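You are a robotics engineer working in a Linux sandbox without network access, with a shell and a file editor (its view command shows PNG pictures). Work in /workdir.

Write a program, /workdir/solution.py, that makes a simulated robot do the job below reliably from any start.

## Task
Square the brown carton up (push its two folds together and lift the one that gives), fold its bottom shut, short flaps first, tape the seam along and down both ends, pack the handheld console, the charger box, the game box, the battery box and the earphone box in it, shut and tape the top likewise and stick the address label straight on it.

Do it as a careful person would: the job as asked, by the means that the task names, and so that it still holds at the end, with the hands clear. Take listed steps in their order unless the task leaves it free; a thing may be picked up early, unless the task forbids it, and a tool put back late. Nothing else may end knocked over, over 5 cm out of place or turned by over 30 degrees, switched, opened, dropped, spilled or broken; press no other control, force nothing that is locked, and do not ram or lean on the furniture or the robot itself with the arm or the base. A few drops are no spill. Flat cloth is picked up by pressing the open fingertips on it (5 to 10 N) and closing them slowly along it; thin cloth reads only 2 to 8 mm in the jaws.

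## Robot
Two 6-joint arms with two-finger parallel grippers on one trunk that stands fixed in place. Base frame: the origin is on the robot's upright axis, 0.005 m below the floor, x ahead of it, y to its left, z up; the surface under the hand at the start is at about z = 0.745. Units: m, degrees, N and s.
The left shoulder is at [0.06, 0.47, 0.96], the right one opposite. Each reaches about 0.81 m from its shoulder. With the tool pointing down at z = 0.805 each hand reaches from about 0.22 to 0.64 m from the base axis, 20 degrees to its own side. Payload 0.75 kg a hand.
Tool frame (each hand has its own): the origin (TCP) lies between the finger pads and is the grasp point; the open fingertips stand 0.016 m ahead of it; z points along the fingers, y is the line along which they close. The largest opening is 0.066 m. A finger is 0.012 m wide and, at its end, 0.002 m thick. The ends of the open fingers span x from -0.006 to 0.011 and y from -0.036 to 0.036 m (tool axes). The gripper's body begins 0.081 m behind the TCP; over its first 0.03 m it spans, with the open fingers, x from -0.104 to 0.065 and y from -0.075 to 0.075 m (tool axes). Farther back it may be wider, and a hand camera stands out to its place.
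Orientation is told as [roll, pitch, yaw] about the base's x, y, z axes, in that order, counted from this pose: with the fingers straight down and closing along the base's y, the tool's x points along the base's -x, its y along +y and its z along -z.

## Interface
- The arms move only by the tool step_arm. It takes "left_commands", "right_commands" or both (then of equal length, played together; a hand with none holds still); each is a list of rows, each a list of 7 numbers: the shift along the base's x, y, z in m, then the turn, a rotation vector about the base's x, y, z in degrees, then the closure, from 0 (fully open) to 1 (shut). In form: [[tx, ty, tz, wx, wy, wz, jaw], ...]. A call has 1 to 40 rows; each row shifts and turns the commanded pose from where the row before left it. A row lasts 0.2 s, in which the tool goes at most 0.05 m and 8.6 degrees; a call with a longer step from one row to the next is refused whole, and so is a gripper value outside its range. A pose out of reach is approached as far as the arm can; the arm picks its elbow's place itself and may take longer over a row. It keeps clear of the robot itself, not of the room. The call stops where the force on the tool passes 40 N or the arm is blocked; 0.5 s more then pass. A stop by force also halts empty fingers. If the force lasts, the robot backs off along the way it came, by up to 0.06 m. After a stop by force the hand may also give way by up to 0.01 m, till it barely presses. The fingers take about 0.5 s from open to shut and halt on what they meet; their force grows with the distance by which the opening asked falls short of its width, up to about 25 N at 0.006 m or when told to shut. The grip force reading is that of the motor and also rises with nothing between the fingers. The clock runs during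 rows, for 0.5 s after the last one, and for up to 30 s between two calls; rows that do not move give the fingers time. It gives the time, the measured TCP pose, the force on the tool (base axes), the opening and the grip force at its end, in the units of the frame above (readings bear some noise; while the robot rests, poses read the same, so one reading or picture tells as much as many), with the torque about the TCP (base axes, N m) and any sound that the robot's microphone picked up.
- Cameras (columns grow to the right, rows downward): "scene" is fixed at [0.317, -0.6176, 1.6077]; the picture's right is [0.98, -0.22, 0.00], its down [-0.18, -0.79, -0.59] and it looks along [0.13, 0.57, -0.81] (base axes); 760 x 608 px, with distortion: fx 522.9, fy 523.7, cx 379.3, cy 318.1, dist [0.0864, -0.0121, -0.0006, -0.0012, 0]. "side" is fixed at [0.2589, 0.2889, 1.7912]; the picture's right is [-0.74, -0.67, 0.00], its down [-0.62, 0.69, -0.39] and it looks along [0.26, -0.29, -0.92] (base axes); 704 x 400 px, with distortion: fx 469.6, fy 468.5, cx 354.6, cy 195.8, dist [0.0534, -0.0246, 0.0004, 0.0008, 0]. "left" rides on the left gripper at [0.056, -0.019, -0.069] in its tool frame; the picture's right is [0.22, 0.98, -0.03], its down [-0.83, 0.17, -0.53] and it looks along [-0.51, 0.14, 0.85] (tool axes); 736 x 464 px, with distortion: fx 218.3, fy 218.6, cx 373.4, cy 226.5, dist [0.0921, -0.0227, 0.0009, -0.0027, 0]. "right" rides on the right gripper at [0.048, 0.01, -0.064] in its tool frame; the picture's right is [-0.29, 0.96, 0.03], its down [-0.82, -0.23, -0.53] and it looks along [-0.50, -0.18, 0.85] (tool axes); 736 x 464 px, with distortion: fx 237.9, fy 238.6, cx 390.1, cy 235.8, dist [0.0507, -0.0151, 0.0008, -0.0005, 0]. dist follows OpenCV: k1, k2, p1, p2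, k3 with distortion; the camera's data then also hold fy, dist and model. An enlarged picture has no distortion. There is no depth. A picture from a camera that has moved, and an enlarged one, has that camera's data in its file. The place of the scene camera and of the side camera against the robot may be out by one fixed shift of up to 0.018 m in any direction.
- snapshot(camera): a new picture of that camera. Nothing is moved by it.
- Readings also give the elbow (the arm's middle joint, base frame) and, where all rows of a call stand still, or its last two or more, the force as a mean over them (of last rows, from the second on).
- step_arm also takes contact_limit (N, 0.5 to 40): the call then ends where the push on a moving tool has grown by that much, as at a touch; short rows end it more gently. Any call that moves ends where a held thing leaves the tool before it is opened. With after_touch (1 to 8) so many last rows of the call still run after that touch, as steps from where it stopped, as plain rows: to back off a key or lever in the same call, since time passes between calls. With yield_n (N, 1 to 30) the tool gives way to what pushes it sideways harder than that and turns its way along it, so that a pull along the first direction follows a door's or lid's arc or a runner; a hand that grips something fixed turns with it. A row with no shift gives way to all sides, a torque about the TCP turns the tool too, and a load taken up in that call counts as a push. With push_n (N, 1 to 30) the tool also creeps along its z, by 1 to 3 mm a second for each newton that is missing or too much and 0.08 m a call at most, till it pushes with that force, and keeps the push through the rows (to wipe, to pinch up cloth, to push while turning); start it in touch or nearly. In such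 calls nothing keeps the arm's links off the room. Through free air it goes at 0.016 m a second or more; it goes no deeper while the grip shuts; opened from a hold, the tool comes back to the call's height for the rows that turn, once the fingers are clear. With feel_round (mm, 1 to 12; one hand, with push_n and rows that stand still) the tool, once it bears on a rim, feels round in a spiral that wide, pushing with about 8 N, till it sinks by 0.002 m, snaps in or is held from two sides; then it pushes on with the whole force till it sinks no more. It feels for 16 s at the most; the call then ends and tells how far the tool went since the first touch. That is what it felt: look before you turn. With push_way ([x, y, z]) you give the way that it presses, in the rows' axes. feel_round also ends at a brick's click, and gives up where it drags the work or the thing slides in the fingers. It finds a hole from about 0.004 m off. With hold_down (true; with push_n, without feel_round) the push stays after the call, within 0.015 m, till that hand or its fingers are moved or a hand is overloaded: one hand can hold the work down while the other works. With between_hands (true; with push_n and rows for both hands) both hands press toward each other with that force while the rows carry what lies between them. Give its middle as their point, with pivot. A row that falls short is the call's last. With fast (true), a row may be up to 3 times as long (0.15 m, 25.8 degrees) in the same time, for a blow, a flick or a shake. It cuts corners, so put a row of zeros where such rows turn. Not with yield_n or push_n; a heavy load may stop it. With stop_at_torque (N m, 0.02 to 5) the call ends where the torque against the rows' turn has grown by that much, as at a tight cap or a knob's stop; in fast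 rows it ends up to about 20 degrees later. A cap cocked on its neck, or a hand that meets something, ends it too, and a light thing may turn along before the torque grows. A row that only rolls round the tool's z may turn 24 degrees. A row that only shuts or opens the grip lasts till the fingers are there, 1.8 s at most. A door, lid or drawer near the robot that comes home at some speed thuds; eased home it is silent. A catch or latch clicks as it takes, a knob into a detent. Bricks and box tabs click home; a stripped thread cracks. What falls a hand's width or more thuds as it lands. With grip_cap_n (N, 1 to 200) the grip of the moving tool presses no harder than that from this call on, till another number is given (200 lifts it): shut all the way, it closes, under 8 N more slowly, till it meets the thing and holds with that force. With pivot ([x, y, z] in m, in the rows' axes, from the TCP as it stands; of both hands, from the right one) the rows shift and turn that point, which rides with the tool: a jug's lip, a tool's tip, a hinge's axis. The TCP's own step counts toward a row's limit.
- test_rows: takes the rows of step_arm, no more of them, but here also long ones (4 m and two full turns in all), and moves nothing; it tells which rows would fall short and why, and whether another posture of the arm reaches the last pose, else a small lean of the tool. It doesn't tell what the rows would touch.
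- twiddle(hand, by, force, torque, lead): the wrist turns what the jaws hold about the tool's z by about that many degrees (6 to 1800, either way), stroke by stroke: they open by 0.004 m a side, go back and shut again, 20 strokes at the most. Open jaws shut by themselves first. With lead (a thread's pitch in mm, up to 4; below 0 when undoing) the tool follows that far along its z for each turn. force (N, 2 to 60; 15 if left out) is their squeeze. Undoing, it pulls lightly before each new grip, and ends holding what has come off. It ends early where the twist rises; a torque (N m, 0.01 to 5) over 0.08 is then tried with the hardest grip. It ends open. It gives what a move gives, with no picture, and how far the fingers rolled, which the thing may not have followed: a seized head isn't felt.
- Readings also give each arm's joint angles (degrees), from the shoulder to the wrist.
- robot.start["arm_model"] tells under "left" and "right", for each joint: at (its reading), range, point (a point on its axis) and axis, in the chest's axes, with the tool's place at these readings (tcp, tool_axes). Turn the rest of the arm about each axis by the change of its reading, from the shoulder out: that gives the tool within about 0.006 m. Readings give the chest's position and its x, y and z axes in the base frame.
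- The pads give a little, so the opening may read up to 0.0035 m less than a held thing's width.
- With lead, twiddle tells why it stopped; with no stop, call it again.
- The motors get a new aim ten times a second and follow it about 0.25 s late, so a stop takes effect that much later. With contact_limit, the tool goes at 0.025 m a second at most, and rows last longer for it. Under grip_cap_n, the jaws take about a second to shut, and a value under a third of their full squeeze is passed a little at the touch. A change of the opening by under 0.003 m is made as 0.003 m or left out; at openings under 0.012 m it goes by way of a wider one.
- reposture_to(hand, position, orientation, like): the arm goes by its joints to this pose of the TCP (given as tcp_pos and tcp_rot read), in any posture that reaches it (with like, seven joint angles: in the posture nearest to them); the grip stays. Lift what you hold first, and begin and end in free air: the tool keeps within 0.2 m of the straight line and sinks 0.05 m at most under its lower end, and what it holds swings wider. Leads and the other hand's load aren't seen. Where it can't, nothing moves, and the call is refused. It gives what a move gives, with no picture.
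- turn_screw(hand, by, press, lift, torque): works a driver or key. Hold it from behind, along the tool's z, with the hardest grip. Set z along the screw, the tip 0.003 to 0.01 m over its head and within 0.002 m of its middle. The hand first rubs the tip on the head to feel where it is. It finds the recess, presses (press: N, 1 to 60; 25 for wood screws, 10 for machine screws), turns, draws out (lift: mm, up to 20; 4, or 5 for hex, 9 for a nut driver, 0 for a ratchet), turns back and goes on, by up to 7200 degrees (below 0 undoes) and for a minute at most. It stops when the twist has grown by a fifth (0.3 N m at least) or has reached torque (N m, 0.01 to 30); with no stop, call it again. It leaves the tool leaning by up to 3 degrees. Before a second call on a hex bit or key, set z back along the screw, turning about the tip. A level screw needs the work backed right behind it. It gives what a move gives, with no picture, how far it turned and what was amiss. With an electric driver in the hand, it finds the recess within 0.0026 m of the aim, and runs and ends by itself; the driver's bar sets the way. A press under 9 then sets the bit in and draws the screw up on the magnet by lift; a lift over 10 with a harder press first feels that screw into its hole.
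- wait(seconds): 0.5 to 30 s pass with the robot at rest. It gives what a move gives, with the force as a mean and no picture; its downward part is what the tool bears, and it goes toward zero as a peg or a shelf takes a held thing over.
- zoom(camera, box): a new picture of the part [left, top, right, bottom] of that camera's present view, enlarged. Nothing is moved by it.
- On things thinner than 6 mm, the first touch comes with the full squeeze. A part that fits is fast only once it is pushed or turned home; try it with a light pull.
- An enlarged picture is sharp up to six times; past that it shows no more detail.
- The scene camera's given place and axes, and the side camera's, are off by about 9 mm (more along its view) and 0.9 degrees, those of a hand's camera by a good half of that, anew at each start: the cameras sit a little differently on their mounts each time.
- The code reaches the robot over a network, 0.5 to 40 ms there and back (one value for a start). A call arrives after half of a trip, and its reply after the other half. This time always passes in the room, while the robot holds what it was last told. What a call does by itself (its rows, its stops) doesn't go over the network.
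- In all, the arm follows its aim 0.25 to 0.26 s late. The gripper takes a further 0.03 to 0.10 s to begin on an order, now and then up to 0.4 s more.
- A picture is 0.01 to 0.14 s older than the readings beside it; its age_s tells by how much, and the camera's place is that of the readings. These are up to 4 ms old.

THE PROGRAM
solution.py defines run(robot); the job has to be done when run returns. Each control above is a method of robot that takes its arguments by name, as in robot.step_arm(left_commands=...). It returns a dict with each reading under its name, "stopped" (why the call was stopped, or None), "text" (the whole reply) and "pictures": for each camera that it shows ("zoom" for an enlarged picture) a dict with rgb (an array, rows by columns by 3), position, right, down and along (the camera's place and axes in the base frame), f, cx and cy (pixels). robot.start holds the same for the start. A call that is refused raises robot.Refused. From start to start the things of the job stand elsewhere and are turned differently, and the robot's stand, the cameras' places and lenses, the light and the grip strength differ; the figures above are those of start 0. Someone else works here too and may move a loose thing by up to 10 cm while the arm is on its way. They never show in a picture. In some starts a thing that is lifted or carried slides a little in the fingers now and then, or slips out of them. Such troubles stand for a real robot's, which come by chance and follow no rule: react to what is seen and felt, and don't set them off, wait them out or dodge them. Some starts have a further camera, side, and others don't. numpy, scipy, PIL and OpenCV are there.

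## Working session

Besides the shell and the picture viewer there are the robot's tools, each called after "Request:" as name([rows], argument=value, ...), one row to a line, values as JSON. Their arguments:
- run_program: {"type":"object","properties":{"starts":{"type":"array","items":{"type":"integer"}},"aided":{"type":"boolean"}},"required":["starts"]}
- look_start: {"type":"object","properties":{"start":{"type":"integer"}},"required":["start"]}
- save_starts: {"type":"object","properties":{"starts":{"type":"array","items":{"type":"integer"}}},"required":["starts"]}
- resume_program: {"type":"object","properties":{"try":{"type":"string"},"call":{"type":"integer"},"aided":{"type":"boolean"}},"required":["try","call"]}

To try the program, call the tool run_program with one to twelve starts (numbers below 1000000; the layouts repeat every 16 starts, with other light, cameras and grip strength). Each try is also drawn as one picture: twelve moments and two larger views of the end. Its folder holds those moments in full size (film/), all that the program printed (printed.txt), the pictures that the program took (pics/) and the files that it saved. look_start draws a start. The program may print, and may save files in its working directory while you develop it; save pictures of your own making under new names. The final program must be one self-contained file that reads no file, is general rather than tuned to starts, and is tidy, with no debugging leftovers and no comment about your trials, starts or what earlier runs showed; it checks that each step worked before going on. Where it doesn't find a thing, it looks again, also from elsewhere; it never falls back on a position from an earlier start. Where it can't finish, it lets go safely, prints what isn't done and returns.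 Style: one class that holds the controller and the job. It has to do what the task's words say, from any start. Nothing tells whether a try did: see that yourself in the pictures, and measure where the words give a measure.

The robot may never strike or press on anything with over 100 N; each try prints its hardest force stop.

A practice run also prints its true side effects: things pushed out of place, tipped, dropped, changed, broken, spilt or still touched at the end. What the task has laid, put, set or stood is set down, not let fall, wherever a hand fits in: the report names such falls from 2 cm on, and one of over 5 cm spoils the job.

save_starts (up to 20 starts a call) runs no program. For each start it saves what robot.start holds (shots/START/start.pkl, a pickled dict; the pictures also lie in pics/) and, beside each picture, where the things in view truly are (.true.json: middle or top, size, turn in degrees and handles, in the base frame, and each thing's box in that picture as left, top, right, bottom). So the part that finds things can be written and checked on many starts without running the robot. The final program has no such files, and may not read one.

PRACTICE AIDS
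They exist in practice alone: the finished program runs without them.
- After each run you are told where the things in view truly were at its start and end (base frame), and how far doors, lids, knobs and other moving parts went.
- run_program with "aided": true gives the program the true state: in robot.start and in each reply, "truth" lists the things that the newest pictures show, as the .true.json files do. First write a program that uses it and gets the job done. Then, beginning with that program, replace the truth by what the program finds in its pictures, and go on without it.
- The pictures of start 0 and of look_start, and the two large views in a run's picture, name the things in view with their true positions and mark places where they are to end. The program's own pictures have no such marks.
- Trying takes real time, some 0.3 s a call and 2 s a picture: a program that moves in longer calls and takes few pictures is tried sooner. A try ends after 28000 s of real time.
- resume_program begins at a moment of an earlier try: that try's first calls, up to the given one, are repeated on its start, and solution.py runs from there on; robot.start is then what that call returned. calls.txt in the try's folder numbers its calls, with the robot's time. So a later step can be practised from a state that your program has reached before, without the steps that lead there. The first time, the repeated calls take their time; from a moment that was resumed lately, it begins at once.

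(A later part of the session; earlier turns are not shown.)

```bash
cd /workdir && cat src/a_head.py src/a2_sight.py
```

```text
"""Erects, packs, tapes and labels a carton with two soft-jointed arms.

Places are in the base frame (m) and angles in degrees. A hand's place is the
point midway between its fingertips.
"""
from collections import namedtuple
from contextlib import suppress
from functools import partial

import cv2
import numpy as np
from scipy import sparse
from scipy.optimize import least_squares
from scipy.sparse.csgraph import connected_components
from scipy.spatial.transform import Rotation

X, Y, Z = np.eye(3)
HANDS = ("left", "right")
SIDE = {"left": 1, "right": -1}

# The arms: links, joint ranges, and how the soft joints trail their command.
SHOULDER = {hand: np.array([0.06, 0.47 * SIDE[hand], 0.96]) for hand in HANDS}
UPPER_ARM, FOREARM, HAND, TIP = np.array([0.0595, 0, 0.3]), 0.3, 0.2157, 0.016
MIRROR = {"left": np.array([-1, 1, 1, -1, 1, -1]), "right": np.ones(6)}
LOWEST = np.array([-170, -100, 22, -172, 10, -173])
HIGHEST = np.array([170, 68, 172, 172, 123, 173])
GIVE = np.array([0.35, 0.216, 0.25, 0.65, 0.4, 3.0])  # degrees per N m
SAG = np.array([0, 0.21, 0.11, 0.48, 0.25, 0])  # degrees per N m of the arm's own weight
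STICTION = np.array([0.15, 0.6, 0.42, 0.16, 0.22, 0.2])  # degrees
DRAG = np.array([0.15, 0.8, 1.05, 0.04, 0.17, 0.01])  # N m of friction in the force reading
PLAY = np.array([1.5, 0.3, 0.3, 3, 3, 3])  # degrees by which a joint may be off its reading
DOWN = np.diag([-1.0, 1, -1])

# Postures (right arm; mirrored for the left) from which the hand cameras see the leaflet and the table.
SURVEY = [(75, -10, 110, -45, 65, 40), (60, 5, 135, -115, 40, 105), (80, 10, 135, -80, 85, 20), (40, 20, 100, -80, 40, -40),
          (80, -5, 120, -85, 60, -130), (0, -25, 140, 45, 25, -150), (-15, 0, 110, 70, 60, -110), (-10, 15, 60, 30, 95, -125),
          (20, 25, 95, 95, 30, -60), (-15, -30, 130, 65, 95, -5), (20, 20, 80, 70, 45, 75), (-5, -25, 135, 105, 45, 125)]

# The carton: its walls and flaps, and the spot (x, y, heading of the seam) where both hands reach it best.
LONG, SHORT, DEEP, FLAP = 0.224, 0.153, 0.101, 0.075
TALL, LOW = 0.175, 0.104  # the height of its rim when it stands on open flaps, and on shut ones
ABREAST = (0.425, 0.055, -90)

# The tape gun in its own axes: toward the roller, toward the roll's side, and up as it lies.
ROLLER, ROLL, GRIP = np.array([0.1415, -0.0505, 0]), np.array([0.037, 0.009, 0]), np.array([-0.036, -0.017, -0.014])
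GUN_WEIGHT = 4.5  # N

BOARD, LABEL = (0.24, 0.34), (0.114, 0.076)

# What is packed: usual size, hue, and berth along and across the seam. Those that share a berth are stacked.
ITEMS = {"handheld console": ((0.121, 0.053, 0.0195), 180, (-0.069, 0)), "charger box": ((0.065, 0.048, 0.034), 220, (0, -0.034)),
         "game box": ((0.07, 0.052, 0.018), 3, (0.069, 0.018)), "battery box": ((0.06, 0.04, 0.02), 47, (0, 0.036)),
         "earphone box": ((0.052, 0.052, 0.026), 130, (0, 0.036))}
SCREEN = (0.485, 0.79, 1)  # the console's screen, as shares of its size
FACES = [[0, 1, 2], [0, 2, 1], [1, 2, 0], [0, 1, 2]]  # the order of an item's sizes: face up, on its side, on its end, face down

# Fitting shapes to pictures: the contrast of a faint edge, and for each round the blur (mm), the step (mm) and the tries kept.
FAINT, BLURS = 0.2, (7, 3, 1)
ROUNDS = [(7, 8, 40), (7, 6, 30), (7, 5, 30), (3, 4, 20), (3, 3, 12), (3, 3, 8), (3, 2, 6), (1, 2, 4), (1, 1, 2), (1, 1, 1), (1, 0.5, 1), (1, 0.5, 1)]

# Where the hands look from at the carton, and at the gun and the label; and the places at which the left one looks for items.
BOTH_EYES, LEFT_EYE, RIGHT_EYE = {"left": (0.3, 0.28, 1.13), "right": (0.3, -0.22, 1.13)}, {"left": (0.36, 0.42, 1.13)}, {"right": (0.29, -0.31, 1.1)}
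SWEEPS = [((0.52, 0.32), (0.52, 0.5)), ((0.36, 0.5), (0.34, 0.2), (0.6, 0.16)), ((0.68, 0.4), (0.3, 0), (0.6, -0.08))]

Aim = namedtuple("Aim", "place axes jaw push", defaults=(None,) * 4)
Arm = namedtuple("Arm", "place axes elbow wrist points hinges")
View = namedtuple("View", "camera place axes focal centre lens rgb")


def unit(v):
    return np.asarray(v, float) / np.linalg.norm(v, axis=-1, keepdims=True)


def lean(a, b, degrees):
    """The direction a, leaned toward the perpendicular direction b."""
    angle = np.radians(degrees)[..., None]
    return np.cos(angle) * a + np.sin(angle) * b


def turn(vector):
    """The matrix of a rotation vector in degrees."""
    return Rotation.from_rotvec(np.radians(vector)).as_matrix()


def turn_of(matrix):
    return np.degrees(Rotation.from_matrix(matrix).as_rotvec())


def heading(v):
    return np.degrees(np.arctan2(v[1], v[0]))


def wrap(degrees, period=360):
    return (degrees + period / 2) % period - period / 2


def tool(along, closing):
    """Tool axes with the fingers along one direction and closing along another."""
    z = unit(along)
    y = unit(closing - z * np.dot(closing, z))
    return np.column_stack([np.cross(y, z), y, z])


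def level(yaw):
    """The level directions along a heading and to the left of it."""
    return lean(X, Y, yaw), lean(Y, -X, yaw)


def facing(way, tilt, roll=0):
    """Tool axes that point down and, by the tilt, along a level way, with the fingers spread across it."""
    return turn(roll * way) @ tool(lean(-Z, way, tilt), np.cross(Z, way))


def outside(spot, size, points):
    """How far points lie outside a level rectangle at a spot."""
    local = (np.asarray(points)[..., :2] - spot[:2]) @ np.transpose(level(spot[2]))[:2]
    return (np.abs(local) - np.divide(size[:2], 2)).max(-1)


def outline(spot, size, count=5):
    """Points (x, y) spread over a level rectangle at a spot."""
    a, b = np.meshgrid(*[np.linspace(-0.5, 0.5, count)] * 2)
    return spot[:2] + np.column_stack([a.ravel(), b.ravel()]) * size[:2] @ np.array(level(spot[2]))[:, :2]


def size_of(name, item):
    return item[3] * np.array(ITEMS[name][0])[FACES[int(item[7])]]


def forward(hand, q):
    """The arm at joint angles q, with a point on each joint's axis and that axis."""
    base, upper, fore, roll, pitch, spin = turn(np.array([Z, Y, Y, Z, Y, Z]) * np.asarray(q)[:, None])
    upper = base @ upper
    fore = upper @ fore
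    roll = fore @ roll
    axes = roll @ pitch @ spin
    elbow = SHOULDER[hand] + upper @ UPPER_ARM
    wrist = elbow + FOREARM * fore[:, 2]
    return Arm(wrist + HAND * axes[:, 2], axes, elbow, wrist,
               np.array([SHOULDER[hand], SHOULDER[hand], elbow, wrist, wrist, wrist]),
               np.array([Z, upper[:, 1], upper[:, 1], fore[:, 2], roll[:, 1], axes[:, 2]]))


def inverse(hand, place, axes):
    """Joint angles for a pose; out of reach, those of the stretched arm."""
    wrist = place - HAND * axes[:, 2] - SHOULDER[hand]
    upper, crank = np.linalg.norm(UPPER_ARM), np.arctan2(UPPER_ARM[0], UPPER_ARM[2])
    bend = np.arccos(np.clip((wrist @ wrist - upper ** 2 - FOREARM ** 2) / (2 * upper * FOREARM), -1, 1))
    lift = np.arctan2(np.hypot(*wrist[:2]), wrist[2]) - np.arctan2(FOREARM * np.sin(bend), upper + FOREARM * np.cos(bend))
    m = (turn(Z * heading(wrist)) @ turn(Y * np.degrees(lift + bend))).T @ axes
    return np.degrees([np.arctan2(wrist[1], wrist[0]), lift - crank, bend + crank, np.arctan2(m[1, 2], m[0, 2]),
                       np.arccos(np.clip(m[2, 2], -1, 1)), np.arctan2(m[2, 1], -m[2, 0])])


def leeway(q):
    """Degrees by which a posture keeps off the joints' ends and the singular postures."""
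    return min(np.min(q - LOWEST), np.min(HIGHEST - q))


def jacobian(arm):
    """Joint torques for a unit force (first three columns) and torque at the fingertips."""
    return np.hstack([np.cross(arm.hinges, arm.place - arm.points), arm.hinges])


def own_weight(arm):
    """Joint torques of the arm's own weight."""
    masses = ((arm.elbow, 8, 2), (arm.wrist, 4, 3), (arm.wrist + 0.1 * arm.axes[:, 2], 8, 6))
    return sum(np.cross(arm.hinges, at - arm.points) @ (-weight * Z) * (np.arange(6) < joints) for at, weight, joints in masses)


def project(view, points):
    """Pixels of points; those behind or beside the camera land far outside the picture."""
    local = (points - view.place).astype(np.float32) @ view.axes.astype(np.float32)
    depth = np.maximum(local[..., 2], 1e-4)
    x, y = np.clip(local[..., 0] / depth, -9, 9), np.clip(local[..., 1] / depth, -9, 9)
    k1, k2, p1, p2 = view.lens[:4]
    r = np.minimum(x * x + y * y, 3.5)
    gain = 1 + k1 * r + k2 * r * r
    return np.stack([(x * gain + 2 * p1 * x * y + p2 * (r + 2 * x * x)) * view.focal[0] + view.centre[0],
                     (y * gain + 2 * p2 * x * y + p1 * (r + 2 * y * y)) * view.focal[1] + view.centre[1]], -1)


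def in_sight(view, points, pixels):
    height, width = view.rgb.shape[:2]
    return ((pixels[..., 0] > 3) & (pixels[..., 0] < width - 4) & (pixels[..., 1] > 3) & (pixels[..., 1] < height - 4)
            & (unit(points - view.place) @ view.axes[:, 2] > 0.5))


def resample(view, points):
    """The colours at a grid of points, and which of these are in the picture."""
    pixels = project(view, points)
    return cv2.remap(view.rgb, pixels, None, cv2.INTER_CUBIC, borderMode=cv2.BORDER_REPLICATE), in_sight(view, points, pixels)


def grid(middle, across, down, half_width, half_height, step):
    a, b = np.meshgrid(np.arange(-half_width, half_width, step), np.arange(-half_height, half_height, step))
    return middle + a[..., None] * across + b[..., None] * down


def landmarks(view, plane):
    """Features of a picture laid flat on a plane: their places on it, and their descriptors."""
    middle, across, down, half_width, half_height = plane
    points = grid(*plane, 0.001)
    flat, seen = resample(view, points)
    flat = cv2.cvtColor(flat, cv2.COLOR_RGB2GRAY)
    seen &= np.abs(unit(points - view.place) @ np.cross(across, down)) > 0.3
    sift = cv2.SIFT_create(700, 3, 0.025, enable_precise_upscale=True)
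    keys = list({key.pt: key for key in sift.detect(flat, seen.astype(np.uint8)) if key.size < 25}.values())
    for key in keys:
        key.angle = 0
    if len(keys) < 10:
        return np.zeros((0, 3)), np.zeros((0, 128))
    keys, codes = sift.compute(flat, keys)
    at = np.array([key.pt for key in keys]) * 0.001 - [half_width, half_height]
    return middle + at @ np.array([across, down]), np.sqrt(codes / np.maximum(codes.sum(1, keepdims=True), 1))


def pair_up(views, marks, flat):
    """Index pairs of the landmarks that two views share."""
    (points_a, codes_a), (points_b, codes_b) = marks
    if len(points_a) and len(points_b):
        unlike = 2 - 2 * codes_a @ codes_b.T
        unlike[(points_a ** 2).sum(1)[:, None] + (points_b ** 2).sum(1) - 2 * points_a @ points_b.T > 0.16 ** 2] = 2
        b, best = unlike.argmin(1), np.partition(unlike, 1, 1)
        a = np.flatnonzero((best[:, 0] < np.minimum(0.6 * best[:, 1], 0.2)) & (unlike.argmin(0)[b] == np.arange(len(b))))
        if len(a) >= 10:
            rays = [(points - view.place) @ view.axes for view, points in zip(views, (points_a[a], points_b[b[a]]))]
            rays = [ray[:, :2] / ray[:, 2:] for ray in rays]
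            agree = (cv2.findHomography(*rays, cv2.RANSAC, 0.005) if flat
                     else cv2.findEssentialMat(*rays, np.eye(3), cv2.RANSAC, 0.99, 0.004))[1]
            if agree is not None and agree.sum() >= 10:
                return np.column_stack([a, b[a]])[agree.ravel() > 0]
    return np.zeros((0, 2), int)


def sightings(views):
    """Landmarks seen from three views or more: each sighting's view, landmark and rough place."""
    leaflet = (np.array([0.8, 0.08, 0.87]), -Y, -unit([0.6, 0, 0.8]), 0.42, 0.28)
    table = (np.array([0.48, 0.03, 0.785]), -Y, -X, 0.62, 0.28)
    marks = [landmarks(view, plane) for plane in (leaflet, table) for view in views]
    first, n = np.cumsum([0] + [len(points) for points, _ in marks]), len(views)
    links = np.vstack([pair_up((views[a % n], views[b % n]), (marks[a], marks[b]), a < n) + first[[a, b]]
                       for a in range(2 * n) for b in range(a - a % n, a)])
    which = connected_components(sparse.coo_matrix((np.ones(len(links)), links.T), (first[-1],) * 2), False)[1]
    seen_from = np.repeat(np.arange(2 * n) % n, np.diff(first))
    count, distinct = np.bincount(which), np.bincount(np.unique(which * n + seen_from) // n)
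    keep = ((count >= 3) & (distinct >= 0.9 * count))[which]
    return seen_from[keep], np.unique(which[keep], return_inverse=True)[1], np.vstack([points for points, _ in marks])[keep]

def facing_view(view, at, half):
    """The view as a lens without distortion would give it that looks straight at a place, with a pixel to each mm there."""
    axes = tool(at - view.place, view.axes[:, 1])
    rgb, seen = resample(view, grid(at, *axes.T[:2], half, half, 0.001))
    return View(view.camera, view.place, axes, (1000 * np.linalg.norm(at - view.place),) * 2, (1000 * half,) * 2, [0] * 4, rgb * seen[..., None])


def edge_fields(view):
    """For each of the blurs, how clearly an edge runs through each pixel, as a complex number at twice the edge's angle."""
    logs = np.log(cv2.GaussianBlur(view.rgb.astype(np.float32), None, 1) + 15)
    logs += 1.5 * (logs - logs.mean(2, keepdims=True))
    slope = cv2.Sobel(logs, -1, 0, 1) - 1j * cv2.Sobel(logs, -1, 1, 0)
    field = (slope ** 2).mean(2) / ((np.abs(slope) ** 2).mean(2) + FAINT ** 2)
    field *= cv2.erode(view.rgb.any(2).astype(np.uint8), np.ones((11, 11)), borderValue=0)
    field = np.dstack([field.real, field.imag])
    fields = {blur: np.hypot(blur, 1.5) / 1.5 * (cv2.GaussianBlur(field, None, blur) - cv2.blur(field, (6 * blur + 13,) * 2)) for blur in BLURS}
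    return {blur: np.pad(field[1:-1, 1:-1] @ np.complex64([1, 1j]), 1) for blur, field in fields.items()}


def unhidden(view, plates, points):
    """Which points no plate (a parallelogram, by its corners) hides from a view."""
    sides = np.stack([plates[:, 1] - plates[:, 0], plates[:, 3] - plates[:, 0], view.place - plates[:, 0]], 1)
    near = points + 0.004 * unit(view.place - points)
    local = np.einsum("...pi,pij->...pj", near[..., None, :] - plates[:, 0], np.linalg.pinv(sides))
    return ~((local[..., 2] < 0) & (np.abs(local[..., :2] / (1 - local[..., 2:]) - 0.5) < 0.49).all(-1)).any(-1)


def edges_of(plates):
    return np.stack([plates, np.roll(plates, -1, -2)], -2).reshape(len(plates), -1, 2, 3)


def fit(views, shape, guess, spread):
    """The parameters of a shape under which its edges best match those in the views, and how well they do (0 to 1).

    The shape turns rows of parameters into line segments and the plates that hide them."""
    rng, guess, spread = np.random.default_rng(0), np.array(guess, float), np.array(spread, float)
    lines = shape(np.vstack([guess, guess + np.diag(spread) / 100]))[0]
    lever = 100 * np.abs(lines[1:] - lines[0]).max((1, 2, 3))
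    middle, lengths = lines[0].mean((0, 1)), np.linalg.norm(lines[0, :, 1] - lines[0, :, 0], axis=1)
    views = [facing_view(view, middle, round(np.linalg.norm(lines[0] - middle, axis=2).max() + spread[0] + 0.02, 2)) for view in views]
    fields = [edge_fields(view) for view in views]
    counts = np.ceil(200 * lengths / lengths.sum()).astype(int)
    line, share = np.repeat(np.arange(len(counts)), counts), np.float32(np.concatenate([(np.arange(n) + rng.uniform(0.2, 0.8)) / n for n in counts]))

    def scores(tries, blur):
        lines, plates = shape(tries)
        points = lines[0, line, 0] + share[:, None] * (lines[0, line, 1] - lines[0, line, 0])
        total, weight = 0, 0
        for view, field in zip(views, fields):
            shown = unhidden(view, plates[0], points)
            local = np.float32((lines - view.place) @ view.axes)
            ends = (local[..., 0] + 1j * local[..., 1]) * np.float32(view.focal[0]) / np.maximum(local[..., 2], 0.01)
            run = ends[..., 1] - ends[..., 0]
            pixels = ends[:, line[shown], 0] + share[shown] * run[:, line[shown]]
            row, column = (np.clip(part + np.float32(view.centre[0] + 0.5), 0, len(view.rgb) - 1).astype(np.int32) for part in (pixels.imag, pixels.real))
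            total += (field[blur][row, column] * ((run.conj() / (np.abs(run) + 1e-3)) ** 2)[:, line[shown]]).real.sum(1)
            weight += view.rgb[row[0], column[0]].any(1).sum()
        return total / max(weight, 1)

    best, count = guess[None], int(np.clip(np.prod(lever[:3] / 0.007), 1000, 16000))
    tries = guess + spread * rng.uniform(-1, 1, (count, len(guess))) * np.minimum(rng.uniform(0, 6, (count, 1)), 1)
    for blur, step, keep in ROUNDS:
        tries = np.vstack([best, np.clip(tries, guess - spread, guess + spread)])
        score = scores(tries, blur)
        order = np.argsort(-score)
        cells = np.round((tries[order] - guess)[:, :3] / np.maximum(spread[:3], 1e-9) * lever[:3] / (step / 1000))
        best = tries[order[np.sort(np.unique(cells, axis=0, return_index=True)[1])[:keep]]]
        noise = rng.standard_t(1.5, (400, len(guess))) * (rng.random((400, len(guess))) < 3 / (len(guess) + 1))
        tries = best[np.arange(400) % len(best)] + noise * spread * np.minimum(step / 1000 / np.maximum(lever, 1e-9), 0.5)
    return best[0], score.max()


def placed(rows, points, height=0.0):
    """Points in a thing's own axes (one set for each row, or one for all) at the spots with which the rows begin."""
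    axes = np.stack([*level(rows[:, 2]), np.tile(Z, (len(rows), 1))], 1)
    flat = np.reshape(points, (len(points), -1, 3)) @ axes + (rows[:, :3] * [1, 1, 0] + np.multiply.outer(height, Z))[:, None]
    return flat.reshape(len(rows), *np.shape(points)[1:])


def swept(start, end, by):
    """The plates that segments sweep."""
    return np.stack(np.broadcast_arrays(start, end, end + by, start + by), -2)


def block(low, high):
    """The top and the sides of an upright block."""
    ring = np.array([[low[0], low[1], low[2]], [high[0], low[1], low[2]], [high[0], high[1], low[2]], [low[0], high[1], low[2]]], float)
    rise = (high[2] - low[2]) * Z
    return np.vstack([[ring + rise], swept(ring, np.roll(ring, -1, 0), rise)])


def circle(middle, radius, count=18):
    ring = middle + radius * level(np.linspace(0, 360, count + 1))[0]
    return np.stack([ring[:-1], ring[1:]], 1)


def sleeve_shape(rows, rim):
    """The carton as it lies on one wall: x, y, heading, the angle of the side walls, and the table's height."""
    rise = 0.152 * lean(X, Z, np.maximum(rows[:, 3], 2))[:, None] + 0.002 * Z
    start = 0.111 * np.outer([-1, 1, 1, -1], X) + rise * np.array([[0], [0], [1], [1]]) + np.outer([3, 3, 3, 7], Z) / 1000
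    end = np.roll(start, -1, 1)
    inset = 0.004 * unit(end - start)
    walls = placed(rows, swept(start - DEEP / 2 * Y, end - DEEP / 2 * Y, DEEP * Y), rows[:, 4])
    plates = placed(rows, swept(start + inset - 0.126 * Y, end - inset - 0.126 * Y, (rim + 0.077) * Y), rows[:, 4])
    slots = np.stack([plates[:, 3, ::3], plates[:, 3, ::3] * 0.7 + plates[:, 3, ::-3] * 0.3], 2)
    return np.hstack([edges_of(plates), edges_of(walls)[:, 8::2], slots, slots]), plates


def carton_shape(rows, table, rim):
    """The standing carton: x, y, heading, shear, and the angles of the near, far, left and right flap."""
    along, across = np.tile(X, (len(rows), 1)), level(rows[:, 3])[1]
    ring = np.stack([a * (LONG / 2 + 0.001) * along + b * (SHORT / 2 + 0.002) * across for a, b in ((-1, -1), (-1, 1), (1, 1), (1, -1))], 1) + rim * Z
    start, end = ring[:, [0, 2, 1, 3]], ring[:, [1, 3, 2, 0]]
    hinge = unit(end - start)
    flaps = swept(start + 0.004 * hinge, end - 0.004 * hinge, FLAP * lean(Z, np.cross(hinge, Z), np.clip(rows[:, 4:], -90, 90)))
    flaps[:, :2] -= 0.003 * Z
    plates = placed(rows, np.hstack([swept(start, end, -rim * Z), flaps]), table)
    return edges_of(plates), plates


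def item_shape(rows, name, table):
    """An item: x, y, heading, its size as a share of the usual one, the height of its foot, its roll and pitch, and the face that it lies on."""
    plates, sizes = block((-0.5, -0.5, -0.5), (0.5, 0.5, 0.5)), np.outer(rows[:, 3] / rows[0, 3], size_of(name, rows[0]))
    if "console" in name and not rows[0, 7]:
        plates = np.vstack([plates * [1, 1, 0.7], *[plates[:1] * SCREEN] * 2])
    tilted = plates * sizes[:, None, None] @ turn(-rows[:, 5:] * [1, 1, 0])[:, None]
    plates = placed(rows, tilted, table + rows[:, 4] + sizes[:, 2] / 2)
    return edges_of(plates), plates


def gun_body():
    """The gun's lines and plates in its own axes."""
    handle, hub = block((-0.153, -0.027, -0.015), (-0.024, -0.007, 0.015)), block(ROLL - 0.046, ROLL + [0.046, 0.046, 0.02])[:1]
    roll, roller = circle(ROLL + 0.024 * Z, 0.054), circle(ROLLER + 0.026 * Z, 0.012, 10)
    tape = swept(np.array([[0.085, 0.0335, -0.024]]), np.array([0.131, -0.056, -0.024]), 0.048 * Z)
    lines = [edges_of(np.vstack([handle[:1], handle[:1] - 0.03 * Z, tape])[None])[0], roll, roll - 0.048 * Z, circle(ROLL + 0.024 * Z, 0.0375), roller, roller]
    return np.vstack(lines), np.vstack([handle, tape, hub, hub - 0.04 * Z, swept(roll[:, 0], roll[:, 1], -0.048 * Z)])


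def feeder_body():
    """The lines and plates of the feeder with its label, in the label's axes."""
    label = block((-LABEL[0] / 2, -LABEL[1] / 2, 0), (LABEL[0] / 2, LABEL[1] / 2, 0))[:1]
    feeder = block((-0.026, -0.058, -0.075), (0.084, 0.058, -0.003))
    return edges_of(np.vstack([label, label, label, feeder[:1]])[None])[0], np.vstack([label, feeder])


def fingers_body():
    """The lines and plates of the open fingers, in the tool's axes."""
    corners = np.array([[[x, side * (0.033 + y), -back] for x, y in ((-half, inner), (half, inner), (half, outer), (-half, outer))]
                        for back, half, inner, outer in ((0, 0.002, 0, 0.003), (0.07, 0.026, 0.005, 0.029)) for side in (-1, 1)])
    tips, roots = corners[:2], corners[2:]
    return np.stack([tips, roots], 2).reshape(-1, 2, 3), swept(tips[:, 0], tips[:, 1], -0.07 * Z)


def rigid_shape(body, rows):
    """A rigid body that lies level: x, y, heading and height."""
    return [placed(rows, part[None], rows[:, 3]) for part in body]


def without_fingers(view, arm, width):
    """A hand camera's view with its own fingers blacked out."""
    rgb, back = view.rgb.copy(), np.linspace(0, 0.09, 30)[:, None]
    for side in (-1, 1):
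        finger = np.vstack([(x * (0.006 + 0.33 * back) * X + side * (width / 2 + y) * Y - back * Z) for x in (-1, 1) for y in (0.08 * back - 0.001, 0.003 + 0.6 * back)])
        finger = arm.place + finger @ arm.axes.T
        cv2.fillConvexPoly(rgb, cv2.convexHull(np.int32(project(view, finger[(finger - view.place) @ view.axes[:, 2] > 0.01]))), 0)
    return view._replace(rgb=rgb)


def hue_match(rgb, hue):
    """How strongly each pixel has a hue."""
    hues, saturation, value = cv2.split(cv2.cvtColor(np.float32(rgb / 255), cv2.COLOR_RGB2HSV))
    return np.exp(-(wrap(hues - hue) / 20) ** 2) * saturation ** 3 * np.clip(value * 10 - 1, 0, 1)


def patches(views, hue, middle, half, count):
    """The places (x, y) of the strongest patches of a hue in a level rectangle."""
    points = grid(middle, X, Y, *half, 0.003)
    strength = sum(hue_match(rgb, hue) * seen for rgb, seen in (resample(view, points) for view in views))
    strength = cv2.GaussianBlur(strength, None, 6) - cv2.GaussianBlur(strength, None, 16)
    peaks = (strength == cv2.dilate(strength, np.ones((25, 25)))) & (strength >= 0.4 * strength.max())
    return points[peaks][np.argsort(-strength[peaks])[:count], :2]


def loose_shape(body, place, axes, rows):
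    """A rigid body in the air: its shift and turn, in its own axes, from a pose."""
    turned = (axes @ turn(rows[:, 3:])).transpose(0, 2, 1)[:, None]
    return [(place + rows[:, :3] @ axes.T)[:, None, None] + part @ turned for part in body]


def label_shape(rows):
    """A label that droops from its near end: x, y and heading as if it lay level, its height, its droop and its roll."""
    slopes = rows[:, 4:5] * (1 - np.linspace(1, 0, 6) ** 3)
    spine = np.cumsum(np.pad(LABEL[0] / 6 * lean(X, -Z, slopes), ((0, 0), (1, 0), (0, 0))), 1) - LABEL[0] / 2 * X
    across = LABEL[1] * lean(Y, -Z, rows[:, 5:6])
    plates = placed(rows, swept(spine[:, :-1] - across / 2, spine[:, 1:] - across / 2, across), rows[:, 3])
    return edges_of(plates)[:, [3, 21, *range(0, 24, 2)]], plates


def tape_contrast(view, places, normals, across):
    """By how much the colour at places along a strip differs from that on both sides of it; NaN where the view does not show them."""
    rgb, seen = resample(view, places[:, None] + np.add.outer([-0.042, 0, 0.042], np.linspace(-0.01, 0.01, 9)).reshape(-1, 1) * across)
    bands = np.log(rgb.reshape(len(places), 3, -1, 3).mean(2) + 15)
    bands += 1.5 * (bands - bands.mean(2, keepdims=True))
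    shown = (seen & rgb.any(2) & (rgb[..., 1] < 245)).all(1) & (np.sum(unit(view.place - places) * normals, 1) > 0.15)
    return np.where(shown, np.linalg.norm(bands[:, ::2] - bands[:, 1:2], axis=2).min(1), np.nan)
```

```bash
cd /workdir && cat src/b_core.py
```

```text
class Job:
    """The controller of both arms, their eyes, and the steps of the job."""

    def __init__(self, robot):
        self.robot = robot
        self.now = robot.start
        self.sounds = []
        self.first = {camera: (camera, picture, self.reading(camera) if camera in HANDS else None)
                      for camera, picture in robot.start["pictures"].items()}
        self.fixed = [camera for camera in self.first if camera not in HANDS]
        self.offset = {hand: np.zeros(6) for hand in HANDS}  # true minus read joint angles
        self.mount = {camera: np.zeros(6) for camera in (*HANDS, *self.fixed)}  # true minus given seat (mm, degrees)
        self.jaw = {hand: 0.0 for hand in HANDS}
        self.load = {hand: 0.0 for hand in HANDS}
        self.squeeze = 200
        self.goal, self.command, self.push, self.way = {}, {}, {}, {}
        for hand in HANDS:
            self.take_over(hand)
        self.table, self.wall, self.boards, self.items, self.packed = None, None, [], {}, {}
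        self.carton, self.upright, self.rim, self.taped = None, False, TALL, {TALL: False, LOW: False}
        self.gun_home, self.held, self.label_miss = None, None, None
        # The middles of the parts of the table that are searched first.
        self.sleeve, self.gun, self.label = np.array([[0.45, 0.12, -92, 2], [0.45, -0.27, 0, 0.78], [0.38, -0.39, 0, 0.825]])

    # ------------------------------------------------------------------ arms

    def call(self, control, **arguments):
        reply = getattr(self.robot, control)(**arguments)
        if "left_tcp_pos" in reply:
            self.now = reply
        for line in reply["text"].splitlines():
            if line.startswith("heard:"):
                self.sounds += line[6:].replace(",", " ").split()
        return reply

    def reading(self, hand):
        """The hand's place and axes as the motors tell them."""
        axes = Rotation.from_euler("xyz", self.now[hand + "_tcp_rot"], degrees=True).as_matrix() @ DOWN
        return self.now[hand + "_tcp_pos"] + TIP * axes[:, 2], axes

    def joints(self, hand):
        return inverse(hand, *self.reading(hand)) + self.offset[hand]

    def pose(self, hand):
        return forward(hand, self.joints(hand))

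    def width(self, hand):
        return self.now[hand + "_width"]

    def force(self, hand):
        """The force on the hand, without its load and the joints' friction."""
        arm = self.pose(hand)
        friction = DRAG + [0, 0.085 * abs(own_weight(arm)[1]), 0, 0, 0, 0]
        phantom = np.linalg.lstsq(jacobian(arm), self.way[hand] * friction, rcond=None)[0][:3]
        return self.now[hand + "_wrist_force"] + phantom + self.load[hand] * Z

    def lead(self, hand, q):
        """The TCP command under which the arm stands at q, given its load, push and way of motion."""
        arm = forward(hand, q)
        torque, weight = jacobian(arm)[:, :3] @ (self.push[hand] + self.load[hand] * Z), own_weight(arm)
        stiction = STICTION + [0, 0.07 * abs(weight[1] - torque[1]), 0, 0, 0, 0]
        arm = forward(hand, q - self.offset[hand] - SAG * weight + stiction * self.way[hand] + GIVE * torque)
        return arm.place - TIP * arm.axes[:, 2], arm.axes

    def take_over(self, hand):
        """Starts afresh from where the arm has come to rest under its weight."""
        self.goal[hand] = self.joints(hand)
        self.push[hand] = np.zeros(3)
        self.way[hand] = np.clip(SAG * own_weight(self.pose(hand)) / STICTION, -1, 1)
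        self.command[hand] = self.lead(hand, self.goal[hand])

    def trim(self, hand, share=0.6):
        """Corrects the book-kept command by where the arm stands in free air."""
        (place, axes), (seen_place, seen_axes) = self.command[hand], self.lead(hand, self.joints(hand))
        self.command[hand] = place + share * (seen_place - place), turn(share * turn_of(seen_axes @ axes.T)) @ axes

    def play(self, paths):
        """Runs lists of (joint angles, jaw, push), one for each hand that moves, side by side."""
        for hand, path in paths.items():
            postures = np.array([self.goal[hand]] + [step[0] for step in path])
            if min(map(leeway, postures)) < min(0, leeway(postures[0]) - 1) or np.abs(np.diff(postures, axis=0)).max() > 40:
                raise RuntimeError(f"the {hand} hand cannot get to {forward(hand, postures[-1]).place.round(2)}")
        rows = {hand: [] for hand in paths}
        for i in range(max(map(len, paths.values()))):
            steps = {}
            for hand, path in paths.items():
                q, self.jaw[hand], self.push[hand] = path[min(i, len(path) - 1)]
                self.way[hand] = np.clip(self.way[hand] + (q - self.goal[hand]) / 0.08, -1, 1)
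                self.goal[hand] = q
                (old_place, old_axes), (place, axes) = self.command[hand], self.lead(hand, q)
                steps[hand], self.command[hand] = np.r_[place - old_place, turn_of(axes @ old_axes.T)], (place, axes)
            parts = 1 + int(max(max(np.linalg.norm(s[:3]) / 0.0499, np.linalg.norm(s[3:]) / 8.55) for s in steps.values()))
            for hand in paths:
                rows[hand] += [[*(steps[hand] / parts).tolist(), float(self.jaw[hand])]] * parts
        for i in range(0, max(map(len, rows.values())), 40):
            reply = self.call("step_arm", grip_cap_n=self.squeeze, **{hand + "_commands": rows[hand][i:i + 40] for hand in rows})
            stopped = reply["stopped"] or "".join(line for line in reply["text"].splitlines() if "out of reach" in line)
            if stopped:
                for hand in HANDS if "force" in stopped else paths:
                    self.take_over(hand)
                raise RuntimeError(f"the arms were stopped: {stopped}")

    def path(self, hand, aims, shares, wristwise=False):
        """Postures along straight lines through the aims; shares tells for each leg how far along it each one lies."""
        q, jaw, push, path = self.goal[hand], self.jaw[hand], self.push[hand], []
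        for aim, leg in zip(aims, shares):
            start = forward(hand, q)
            place, axes = (old if new is None else new for old, new in zip(start[:2], aim))
            end, end_push = inverse(hand, place, axes), push if aim.push is None else aim.push * np.ones(3)
            jaw, swing = jaw if aim.jaw is None else aim.jaw, turn_of(axes @ start.axes.T)
            for share in leg:
                at = start.place + share * (place - start.place)
                between = q + share * (end - q) if wristwise else inverse(hand, at, turn(share * swing) @ start.axes)
                for _ in range(5 * wristwise):
                    arm = forward(hand, between)
                    slope = jacobian(arm)[:3, :3]
                    between[:3] += np.degrees(np.linalg.solve(slope @ slope.T + 1e-4 * np.eye(3), slope @ (at - arm.place)))
                    between[2] = max(between[2], min(q[2], end[2], 50))
                path.append((between, jaw, push + share * (end_push - push)))
            q, push = end, end_push
        return path

    def move(self, left=None, right=None, speed=0.1, spin=30, wristwise=False):
        """Takes the hands through their aims, leg by leg together, at so many m and degrees a second at most.

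        Wristwise, the wrist's joints turn evenly; otherwise the tool does."""
        aims = {hand: aim if isinstance(aim, list) else [aim] for hand, aim in zip(HANDS, (left, right)) if aim is not None}
        seconds = np.zeros(max(map(len, aims.values())))
        for hand in aims:
            ends = [(self.goal[hand], None, self.push[hand])] + self.path(hand, aims[hand], [[1]] * len(seconds))
            for i, ((q, _, push), (end, _, end_push)) in enumerate(zip(ends, ends[1:])):
                a, b = forward(hand, q), forward(hand, end)
                swing = max(np.linalg.norm(turn_of(b.axes @ a.axes.T)), np.abs(end - q).max() * (1 if wristwise else 0.6))
                seconds[i] = max(seconds[i], np.linalg.norm(b.place - a.place) / speed, swing / spin, np.linalg.norm(end_push - push) / 20)
        shares = [np.linspace(0, 1, 2 + int(time / 0.201))[1:] for time in seconds]
        self.play({hand: self.path(hand, aims[hand], shares, wristwise) for hand in aims})

    def fly(self, left=None, right=None, speed=0.2, spin=38):
        """A move through free air, which ends at rest and corrects the command by what is read there."""
        aims = {hand: (aim if isinstance(aim, list) else [aim]) + [Aim()] for hand, aim in zip(HANDS, (left, right)) if aim is not None}
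        self.move(**aims, speed=speed, spin=spin, wristwise=True)
        for hand in aims:
            self.trim(hand)

    def together(self, pairs, **pace):
        """Takes both hands through a list of (left aim, right aim)."""
        self.move(*map(list, zip(*pairs)), **pace)

    def shifted(self, hand, by, jaw=None):
        """The aim that lies so far from the present one, without any push."""
        return Aim(forward(hand, self.goal[hand]).place + by, None, jaw, 0)

    def grip(self, hand, jaw, seconds=0.8):
        self.move(**{hand: [Aim(jaw=jaw)] * round(seconds / 0.2)})

    def clasp(self, hand, what, width, slack, squeeze=200):
        """Shuts the hand on a thing that should be about so wide."""
        self.squeeze = squeeze
        self.grip(hand, 1, 1.2)
        if abs(self.width(hand) - width) > slack:
            raise RuntimeError(f"the {hand} hand has missed {what}")
        self.load[hand] = 1

    def release(self, hand):
        self.load[hand], self.squeeze = 0, 200
        self.grip(hand, max(0.0, 1 - (self.width(hand) + 0.011) / 0.066))

    def withdraw(self):
        """Sets down what each hand holds and lifts it clear of the work, as far as it can get."""
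        for hand in HANDS:
            with suppress(RuntimeError):
                while self.load[hand] and self.width(hand) > 0.001 and self.force(hand)[2] < 6 and self.pose(hand).place[2] > self.table + 0.012:
                    self.move(**{hand: self.shifted(hand, -0.008 * Z)})
            with suppress(RuntimeError):
                self.release(hand)
            for _ in range(4):
                place, inward = self.pose(hand).place, np.interp(self.goal[hand][2], (35, 55), (0.045, 0.01))
                with suppress(RuntimeError):
                    if place[2] < 1:
                        self.fly(**{hand: Aim(place + 0.065 * Z + inward * unit(SHOULDER[hand] + 0.3 * X - place), push=0)}, speed=0.1)

    # ------------------------------------------------------------------ cameras

    def shoot(self, camera, at=None, half=None):
        """A picture with the pose read beside it; a fixed camera's may be enlarged round a place."""
        if at is None:
            picture = self.call("snapshot", camera=camera)["pictures"][camera]
        else:
            whole = self.view(*self.first[camera])
            size = np.array(whole.rgb.shape[1::-1])
            reach = np.minimum(whole.focal[0] * half / np.linalg.norm(at - whole.place) * size / size[1], size / 2)
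            middle = np.clip(project(whole, at), reach, size - reach)
            picture = self.call("zoom", camera=camera, box=[int(edge) for edge in (*(middle - reach), *(middle + reach))])["pictures"]["zoom"]
        return camera, picture, self.reading(camera) if camera in HANDS else None

    def view(self, camera, picture, reading):
        """The picture with the camera's true place and axes."""
        place = np.array(picture["position"])
        axes = Rotation.from_matrix(np.column_stack([picture["right"], picture["down"], picture["along"]])).as_matrix()
        shift, twist = self.mount[camera][:3] / 1000, turn(self.mount[camera][3:])
        if reading is None:
            place, axes = place + shift, twist @ axes
        else:
            arm = forward(camera, inverse(camera, *reading) + self.offset[camera])
            place, axes = arm.place + arm.axes @ ((place - reading[0]) @ reading[1] + shift), arm.axes @ twist @ reading[1].T @ axes
        return View(camera, place, axes, (float(picture["f"]), float(picture.get("fy", picture["f"]))),
                    (float(picture["cx"]), float(picture["cy"])), [float(k) for k in picture.get("dist", [0] * 4)], picture["rgb"])

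    def adjust(self, shots):
        """Finds the joints' offsets and the cameras' seats under which all pictures show the same room.

        Returns for each camera how many of its sightings agree."""
        views = [self.view(*shot) for shot in shots]
        seen_from, which, rough = sightings(views)
        places, axes = (np.array(column) for column in list(zip(*views))[1:3])
        rays = np.einsum("ni,nij->nj", unit(rough - places[seen_from]), axes[seen_from])
        noise = np.array([max(0.5 / view.focal[0], 0.0006) for view in views])[seen_from]
        guess = np.column_stack([np.bincount(which, column) for column in rough.T]) / np.bincount(which)[:, None]
        points = guess.copy()
        unknowns = [(hand, self.offset[hand], i, spread) for hand in HANDS for i, spread in enumerate(PLAY)]
        unknowns += [(camera, seat, i, spread * (1 if camera in HANDS else 2)) for camera, seat in self.mount.items()
                     for i, spread in enumerate((5, 5, 5, 0.4, 0.4, 0.4))]
        prior = np.array([spread ** -2.0 for *_, spread in unknowns])
        for step in range(25):
            views = [self.view(*shot) for shot in shots]
            places, axes = (np.array(column) for column in list(zip(*views))[1:3])
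            if step % 8 == 0:
                effect = np.zeros((len(views), 6, len(unknowns)))
                for k, (camera, values, i, _) in enumerate(unknowns):
                    values[i] += 0.01
                    for v in (v for v, view in enumerate(views) if view.camera == camera):
                        moved = self.view(*shots[v])
                        effect[v, :, k] = np.r_[moved.place - places[v], np.radians(turn_of(moved.axes @ axes[v].T))] / 0.01
                    values[i] -= 0.01
            seen = np.einsum("nij,nj->ni", axes[seen_from], rays)
            reach = points[which] - places[seen_from]
            miss = unit(reach) - seen
            error, tolerance = np.linalg.norm(miss, axis=1) / noise, max(1.2, 40 * 0.75 ** step)
            weight = (1 / (1 + (error / tolerance) ** 2) / noise / tolerance)[:, None, None]
            by_point = weight * (np.eye(3) - seen[:, :, None] * seen[:, None]) / np.linalg.norm(reach, axis=1)[:, None, None]
            by_view = np.concatenate([-by_point, weight * np.cross(np.eye(3), seen[:, None])], 2)
            a = np.column_stack([(by_view @ effect[seen_from]).reshape(-1, len(unknowns)), (weight[:, 0] * miss).ravel()])
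            b = sparse.bsr_matrix((by_point, which, np.arange(len(which) + 1)))
            firmness = np.tile(100.0 * np.eye(3), (len(points), 1, 1))
            np.add.at(firmness, which, by_point @ by_point)
            coupling = b.T @ a
            coupling[:, -1] += 100 * (points - guess).ravel()
            follow = np.linalg.solve(firmness, coupling.reshape(len(points), 3, -1)).reshape(coupling.shape)
            normal = a.T @ a - coupling.T @ follow
            now = np.array([values[i] for _, values, i, _ in unknowns])
            change = -np.linalg.solve(normal[:-1, :-1] + np.diag(prior), normal[:-1, -1] + prior * now)
            points -= (follow @ np.r_[change, 1]).reshape(-1, 3)
            for (_, values, i, _), by in zip(unknowns, change):
                values[i] += by
        return {camera: int(sum(views[v].camera == camera for v in seen_from[error < 2])) for camera in self.mount}
```

```bash
cd /workdir && cat src/c_see.py
```

```text
    def vantage(self, hand, eye, at):
        """The aim at which the hand's camera looks from one place at another."""
        _, picture, (place, axes) = self.first[hand]
        way = unit(at - eye)
        turned = tool(way, np.cross(Z, way)) @ tool(picture["along"] @ axes, Y).T
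        return Aim(eye - turned @ ((picture["position"] - place) @ axes), turned, 0, 0)

    def survey(self):
        """Learns where the hands and the cameras truly are."""
        self.fly(*[Aim(np.array([0.33, 0.35 * SIDE[hand], 1.05]), DOWN) for hand in HANDS])
        shots = []
        for posture in SURVEY:
            self.fly(*[Aim(*forward(hand, MIRROR[hand] * posture)[:2]) for hand in HANDS])
            shots += [self.shoot(hand) for hand in HANDS]
        self.fly(*[Aim(np.array([0.25, 0.52 * SIDE[hand], 1.05]), DOWN) for hand in HANDS])
        for camera in self.fixed:
            shots.append(self.shoot(camera))
            shots += [self.shoot(camera, np.array(at), 0.2) for at in ((0.8, 0.04, 0.87), (0.5, 0.42, 0.75), (0.42, -0.32, 0.78), (0.45, 0.03, 0.75))]
        agreeing = self.adjust(shots)
        for hand, other in (HANDS, HANDS[::-1]):
            if agreeing[hand] < 200:
                self.watch_fingers(hand, other)

    def watch_fingers(self, hand, other):
        """Finds the joints' offsets of a hand whose camera is dazzled, by where the other cameras see its fingers."""
        slopes, misses, noise, at = [], [], np.repeat([0.002, 0.03], 3), np.array([0.45, 0.04 * SIDE[hand], 0.88])
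        for yaw, tilt in ((0, 70), (0, 35), (45, 25), (90, 35), (90, 70), (115, 55)):
            self.fly(**{hand: Aim(at, facing(level(yaw * SIDE[other])[0], tilt)), other: self.vantage(other, at + [-0.08, 0.24 * SIDE[other], 0.2], at - 0.05 * Z)})
            arm = self.pose(hand)
            found = fit(self.look(arm.place, 0.1, [other]), partial(loose_shape, fingers_body(), *arm[:2]), np.zeros(6), np.repeat([0.03, 8], 3))[0]
            slopes.append(np.radians(jacobian(arm).T))
            misses.append(np.r_[arm.axes @ found[:3], arm.axes @ np.radians(found[3:])])
        self.offset[hand] += least_squares(lambda by: np.r_[((slopes @ by - misses) / noise).ravel(), by / PLAY], np.zeros(6), loss="cauchy").x
        self.take_over(hand)
        self.fly(**{hand: self.shifted(hand, 0.15 * (Z + SIDE[hand] * Y))})

    def eye_view(self, hand):
        return without_fingers(self.view(*self.shoot(hand)), self.pose(hand), self.width(hand))

    def look(self, at, half, hands):
        """Views of a place from some hands and from the fixed cameras."""
        return [self.eye_view(hand) for hand in hands] + [self.view(*self.shoot(camera, at, half)) for camera in self.fixed]

    def looks(self, at, half, eyes, glance=False):
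        """Ever new sets of views of a place, each with how much more widely to search. A glance, from where the hands are, may come first."""
        if glance:
            yield self.look(at, half, eyes), 0
        for step, wider in ((0 * Z, 0), (0.08 * X, 0.04), (0.08 * Z, 0.12)):
            self.fly(**{hand: self.vantage(hand, eye + step, at) for hand, eye in eyes.items()})
            yield self.look(at, half + wider, eyes), wider

    def find(self, what, shape, guess, spread, sure, eyes, glance=False):
        """The parameters of a shape that fits fresh views with a sure score."""
        lines = shape(np.array([guess], float))[0].reshape(-1, 3)
        at = (lines.min(0) + lines.max(0)) / 2
        for views, wider in self.looks(at, max(0.16, np.linalg.norm(lines - at, axis=1).max()), eyes, glance):
            found, score = fit(views, shape, guess, np.r_[spread[:3] + wider * np.array([1, 1, 200]), spread[3:]])
            if score > sure:
                return found
        raise RuntimeError(f"{what} is not to be seen")

    def see_sleeve(self, glance=False):
        self.sleeve = self.find("the carton", partial(sleeve_shape, rim=self.rim), [*self.sleeve, self.table], (0.12, 0.16, 35, 60, 0.003), 0.12, BOTH_EYES, glance)[:4]
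        self.sleeve[3] = max(self.sleeve[3], 2)

    def see_carton(self, short=10, long=10):
        """Finds the standing carton, whose short and long flaps may be so many degrees from where they are expected."""
        shape = partial(carton_shape, table=self.table, rim=self.rim)
        self.carton = self.find("the carton", shape, self.carton, (0.11, 0.11, 25, 12, short, short, long, long), 0.14, BOTH_EYES)
        self.carton[4:] = np.clip(self.carton[4:], -90, 90)

    def see_rest(self):
        """Finds out whether the squared carton lies or stands, and on which end."""
        rim = LOW if self.taped[TALL] else TALL
        ends = [(rim, 0)] + [(TALL, 90)] * self.taped[TALL]
        for views, wider in self.looks(self.on_table(ABREAST, 0.09)[0], 0.2, BOTH_EYES):
            reach = (0.12 + wider, 0.12 + wider, 35)
            fits = [fit(views, partial(sleeve_shape, rim=rim), [*self.sleeve, self.table], (*reach, 15, 0.003))]
            fits += [fit(views, partial(carton_shape, table=self.table, rim=height), [*ABREAST, 0] + [flaps] * 4, (*reach, 15, 10, 10, 10, 10)) for height, flaps in ends]
            best = np.argmax([score for _, score in fits])
            found, score = fits[best]
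            if score > 0.14:
                if best:
                    self.carton, self.rim, self.upright = found, ends[best - 1][0], True
                else:
                    self.sleeve, self.rim, self.upright = found[:4], rim, False
                return
        raise RuntimeError("the carton is not to be seen")

    def see_tape(self):
        """Looks whether tape lies all along the seam and down both ends."""
        self.see_carton(long=50)
        middle, e, across = self.on_table(self.carton, self.rim)
        self.fly(self.vantage("left", middle - 0.23 * e + 0.06 * across + 0.17 * Z, middle + 0.06 * e),
                 self.vantage("right", middle + 0.23 * e - 0.105 * across + 0.1 * Z, middle + 0.04 * e))
        places = [(middle + along * e + 0.004 * Z, Z) for along in np.linspace(-0.103, 0.103, 15)]
        places += [(middle + (LONG / 2 + 0.002) * way - depth * Z, way) for way in (e, -e) for depth in (0.008, 0.023, 0.038)]
        contrasts = [tape_contrast(self.eye_view(hand), *map(np.array, zip(*places)), across) for hand in HANDS]
        self.taped[self.rim] = bool(np.nanmin(np.fmax(*contrasts)) > 0.2)

    def see_gun(self, glance=False):
        shape = partial(rigid_shape, gun_body())
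        self.gun = self.find("the tape gun", shape, self.gun, (0.14, 0.14, 35, 0.012), 0.22, RIGHT_EYE, glance)

    def see_label(self, glance=False):
        shape = partial(rigid_shape, feeder_body())
        self.label = self.find("the label", shape, self.label, (0.14, 0.14, 35, 0.015), 0.3, RIGHT_EYE, glance)

    def fit_item(self, views, name, guess, spread):
        """An item near a guess, on the same face, and the fit's score, which counts for less on an unusual face."""
        item, score = fit(views, partial(item_shape, name=name, table=self.table), guess, (*spread, 0))
        return item, score - 0.06 * bool(item[5])

    def in_carton(self, item):
        return self.upright and outside(self.carton, (LONG, SHORT), item) < 0

    def see_items(self, *views):
        """Finds the items not yet known to be packed, by their colours or where they were last, from more and more places."""
        last, self.items, views, at = self.items, {}, list(views), np.array([0.5, 0.35, self.table + 0.025])
        for sweep, targets in enumerate(SWEEPS):
            for target in targets:
                self.fly(self.vantage("left", np.array([0.2 + 0.3 * target[0], 0.21 + 0.5 * target[1], 1.13]), np.r_[target, at[2]]))
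                views.append(self.eye_view("left"))
            fixed = self.look(at + 0.05 * Y, 0.27 + 0.1 * sweep, [])
            for name, (size, hue, _) in ITEMS.items():
                if name not in (*self.packed, *self.items):
                    spots, reach = patches(views + fixed, hue, at, (0.33, 0.35 + 0.15 * sweep), 3), 0.025 + size[0] / 8
                    fits = [self.fit_item(views[:1], name, last[name], (0.025, 0.025, 25, 0.02, 0.005))] if name in last and self.in_carton(last[name]) else []
                    for face in range(len(FACES)):
                        fits += [self.fit_item(views + fixed, name, (*spot, 0, 1, 0.005, face), (reach, reach, 90, 0.1, 0.006)) for spot in spots]
                        item, score = max(fits, key=lambda found: found[1])
                        if score > 0.42:
                            break
                    if score > 0.25:
                        (self.packed if self.in_carton(item) else self.items)[name] = item
            if len(self.items) + len(self.packed) == len(ITEMS):
                return
        self.packed.update({name: item for name, item in last.items() if self.in_carton(item) and name not in (*self.packed, *self.items)})
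        if not self.items and len(self.packed) < len(ITEMS):
            raise RuntimeError("an item is not to be seen")

    def see_packing(self):
        """Finds the carton, which items are in it, and where the others are."""
        self.see_carton()
        middle, e, _ = self.on_table(self.carton, 0.23)
        self.fly(Aim(middle - 0.05 * e, tool(lean(-Z, e, 14), -e), 0))
        self.see_items(self.eye_view("left"))

    def find_things(self):
        """Finds the label, the gun and the table's height, the items, the two boards, the wall on the left and the flat carton."""
        self.see_label()
        self.gun[3] = self.label[3] - 0.046
        self.see_gun()
        self.gun_home, self.table = self.gun[:3].copy(), (self.label[3] + self.gun[3]) / 2 - 0.06
        self.see_items()
        top = block((*np.divide(BOARD, -2), 0), (*np.divide(BOARD, 2), 0.008))[:1]
        shape = partial(rigid_shape, (edges_of(top[None])[0], top))
        self.boards = [self.find("a board", shape, [*np.mean([thing[:2] for thing in things], 0), 0, self.table], (0.09, 0.09, 90, 0.002), 0.2, eye, True)
                       for things, eye in (((self.gun, self.label), RIGHT_EYE), (self.items.values(), LEFT_EYE))]
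        face, foot = swept(-0.3 * X[None], 0.3 * X, 0.3 * Z), [0.6, 0.64, 0, self.table]
        self.wall = fit(self.look(self.on_table(foot)[0], 0.27, ["left"]), partial(rigid_shape, (face[:, :2], face)), foot, (0.04, 0.16, 25, 0.002))[0]
        self.see_sleeve()
```

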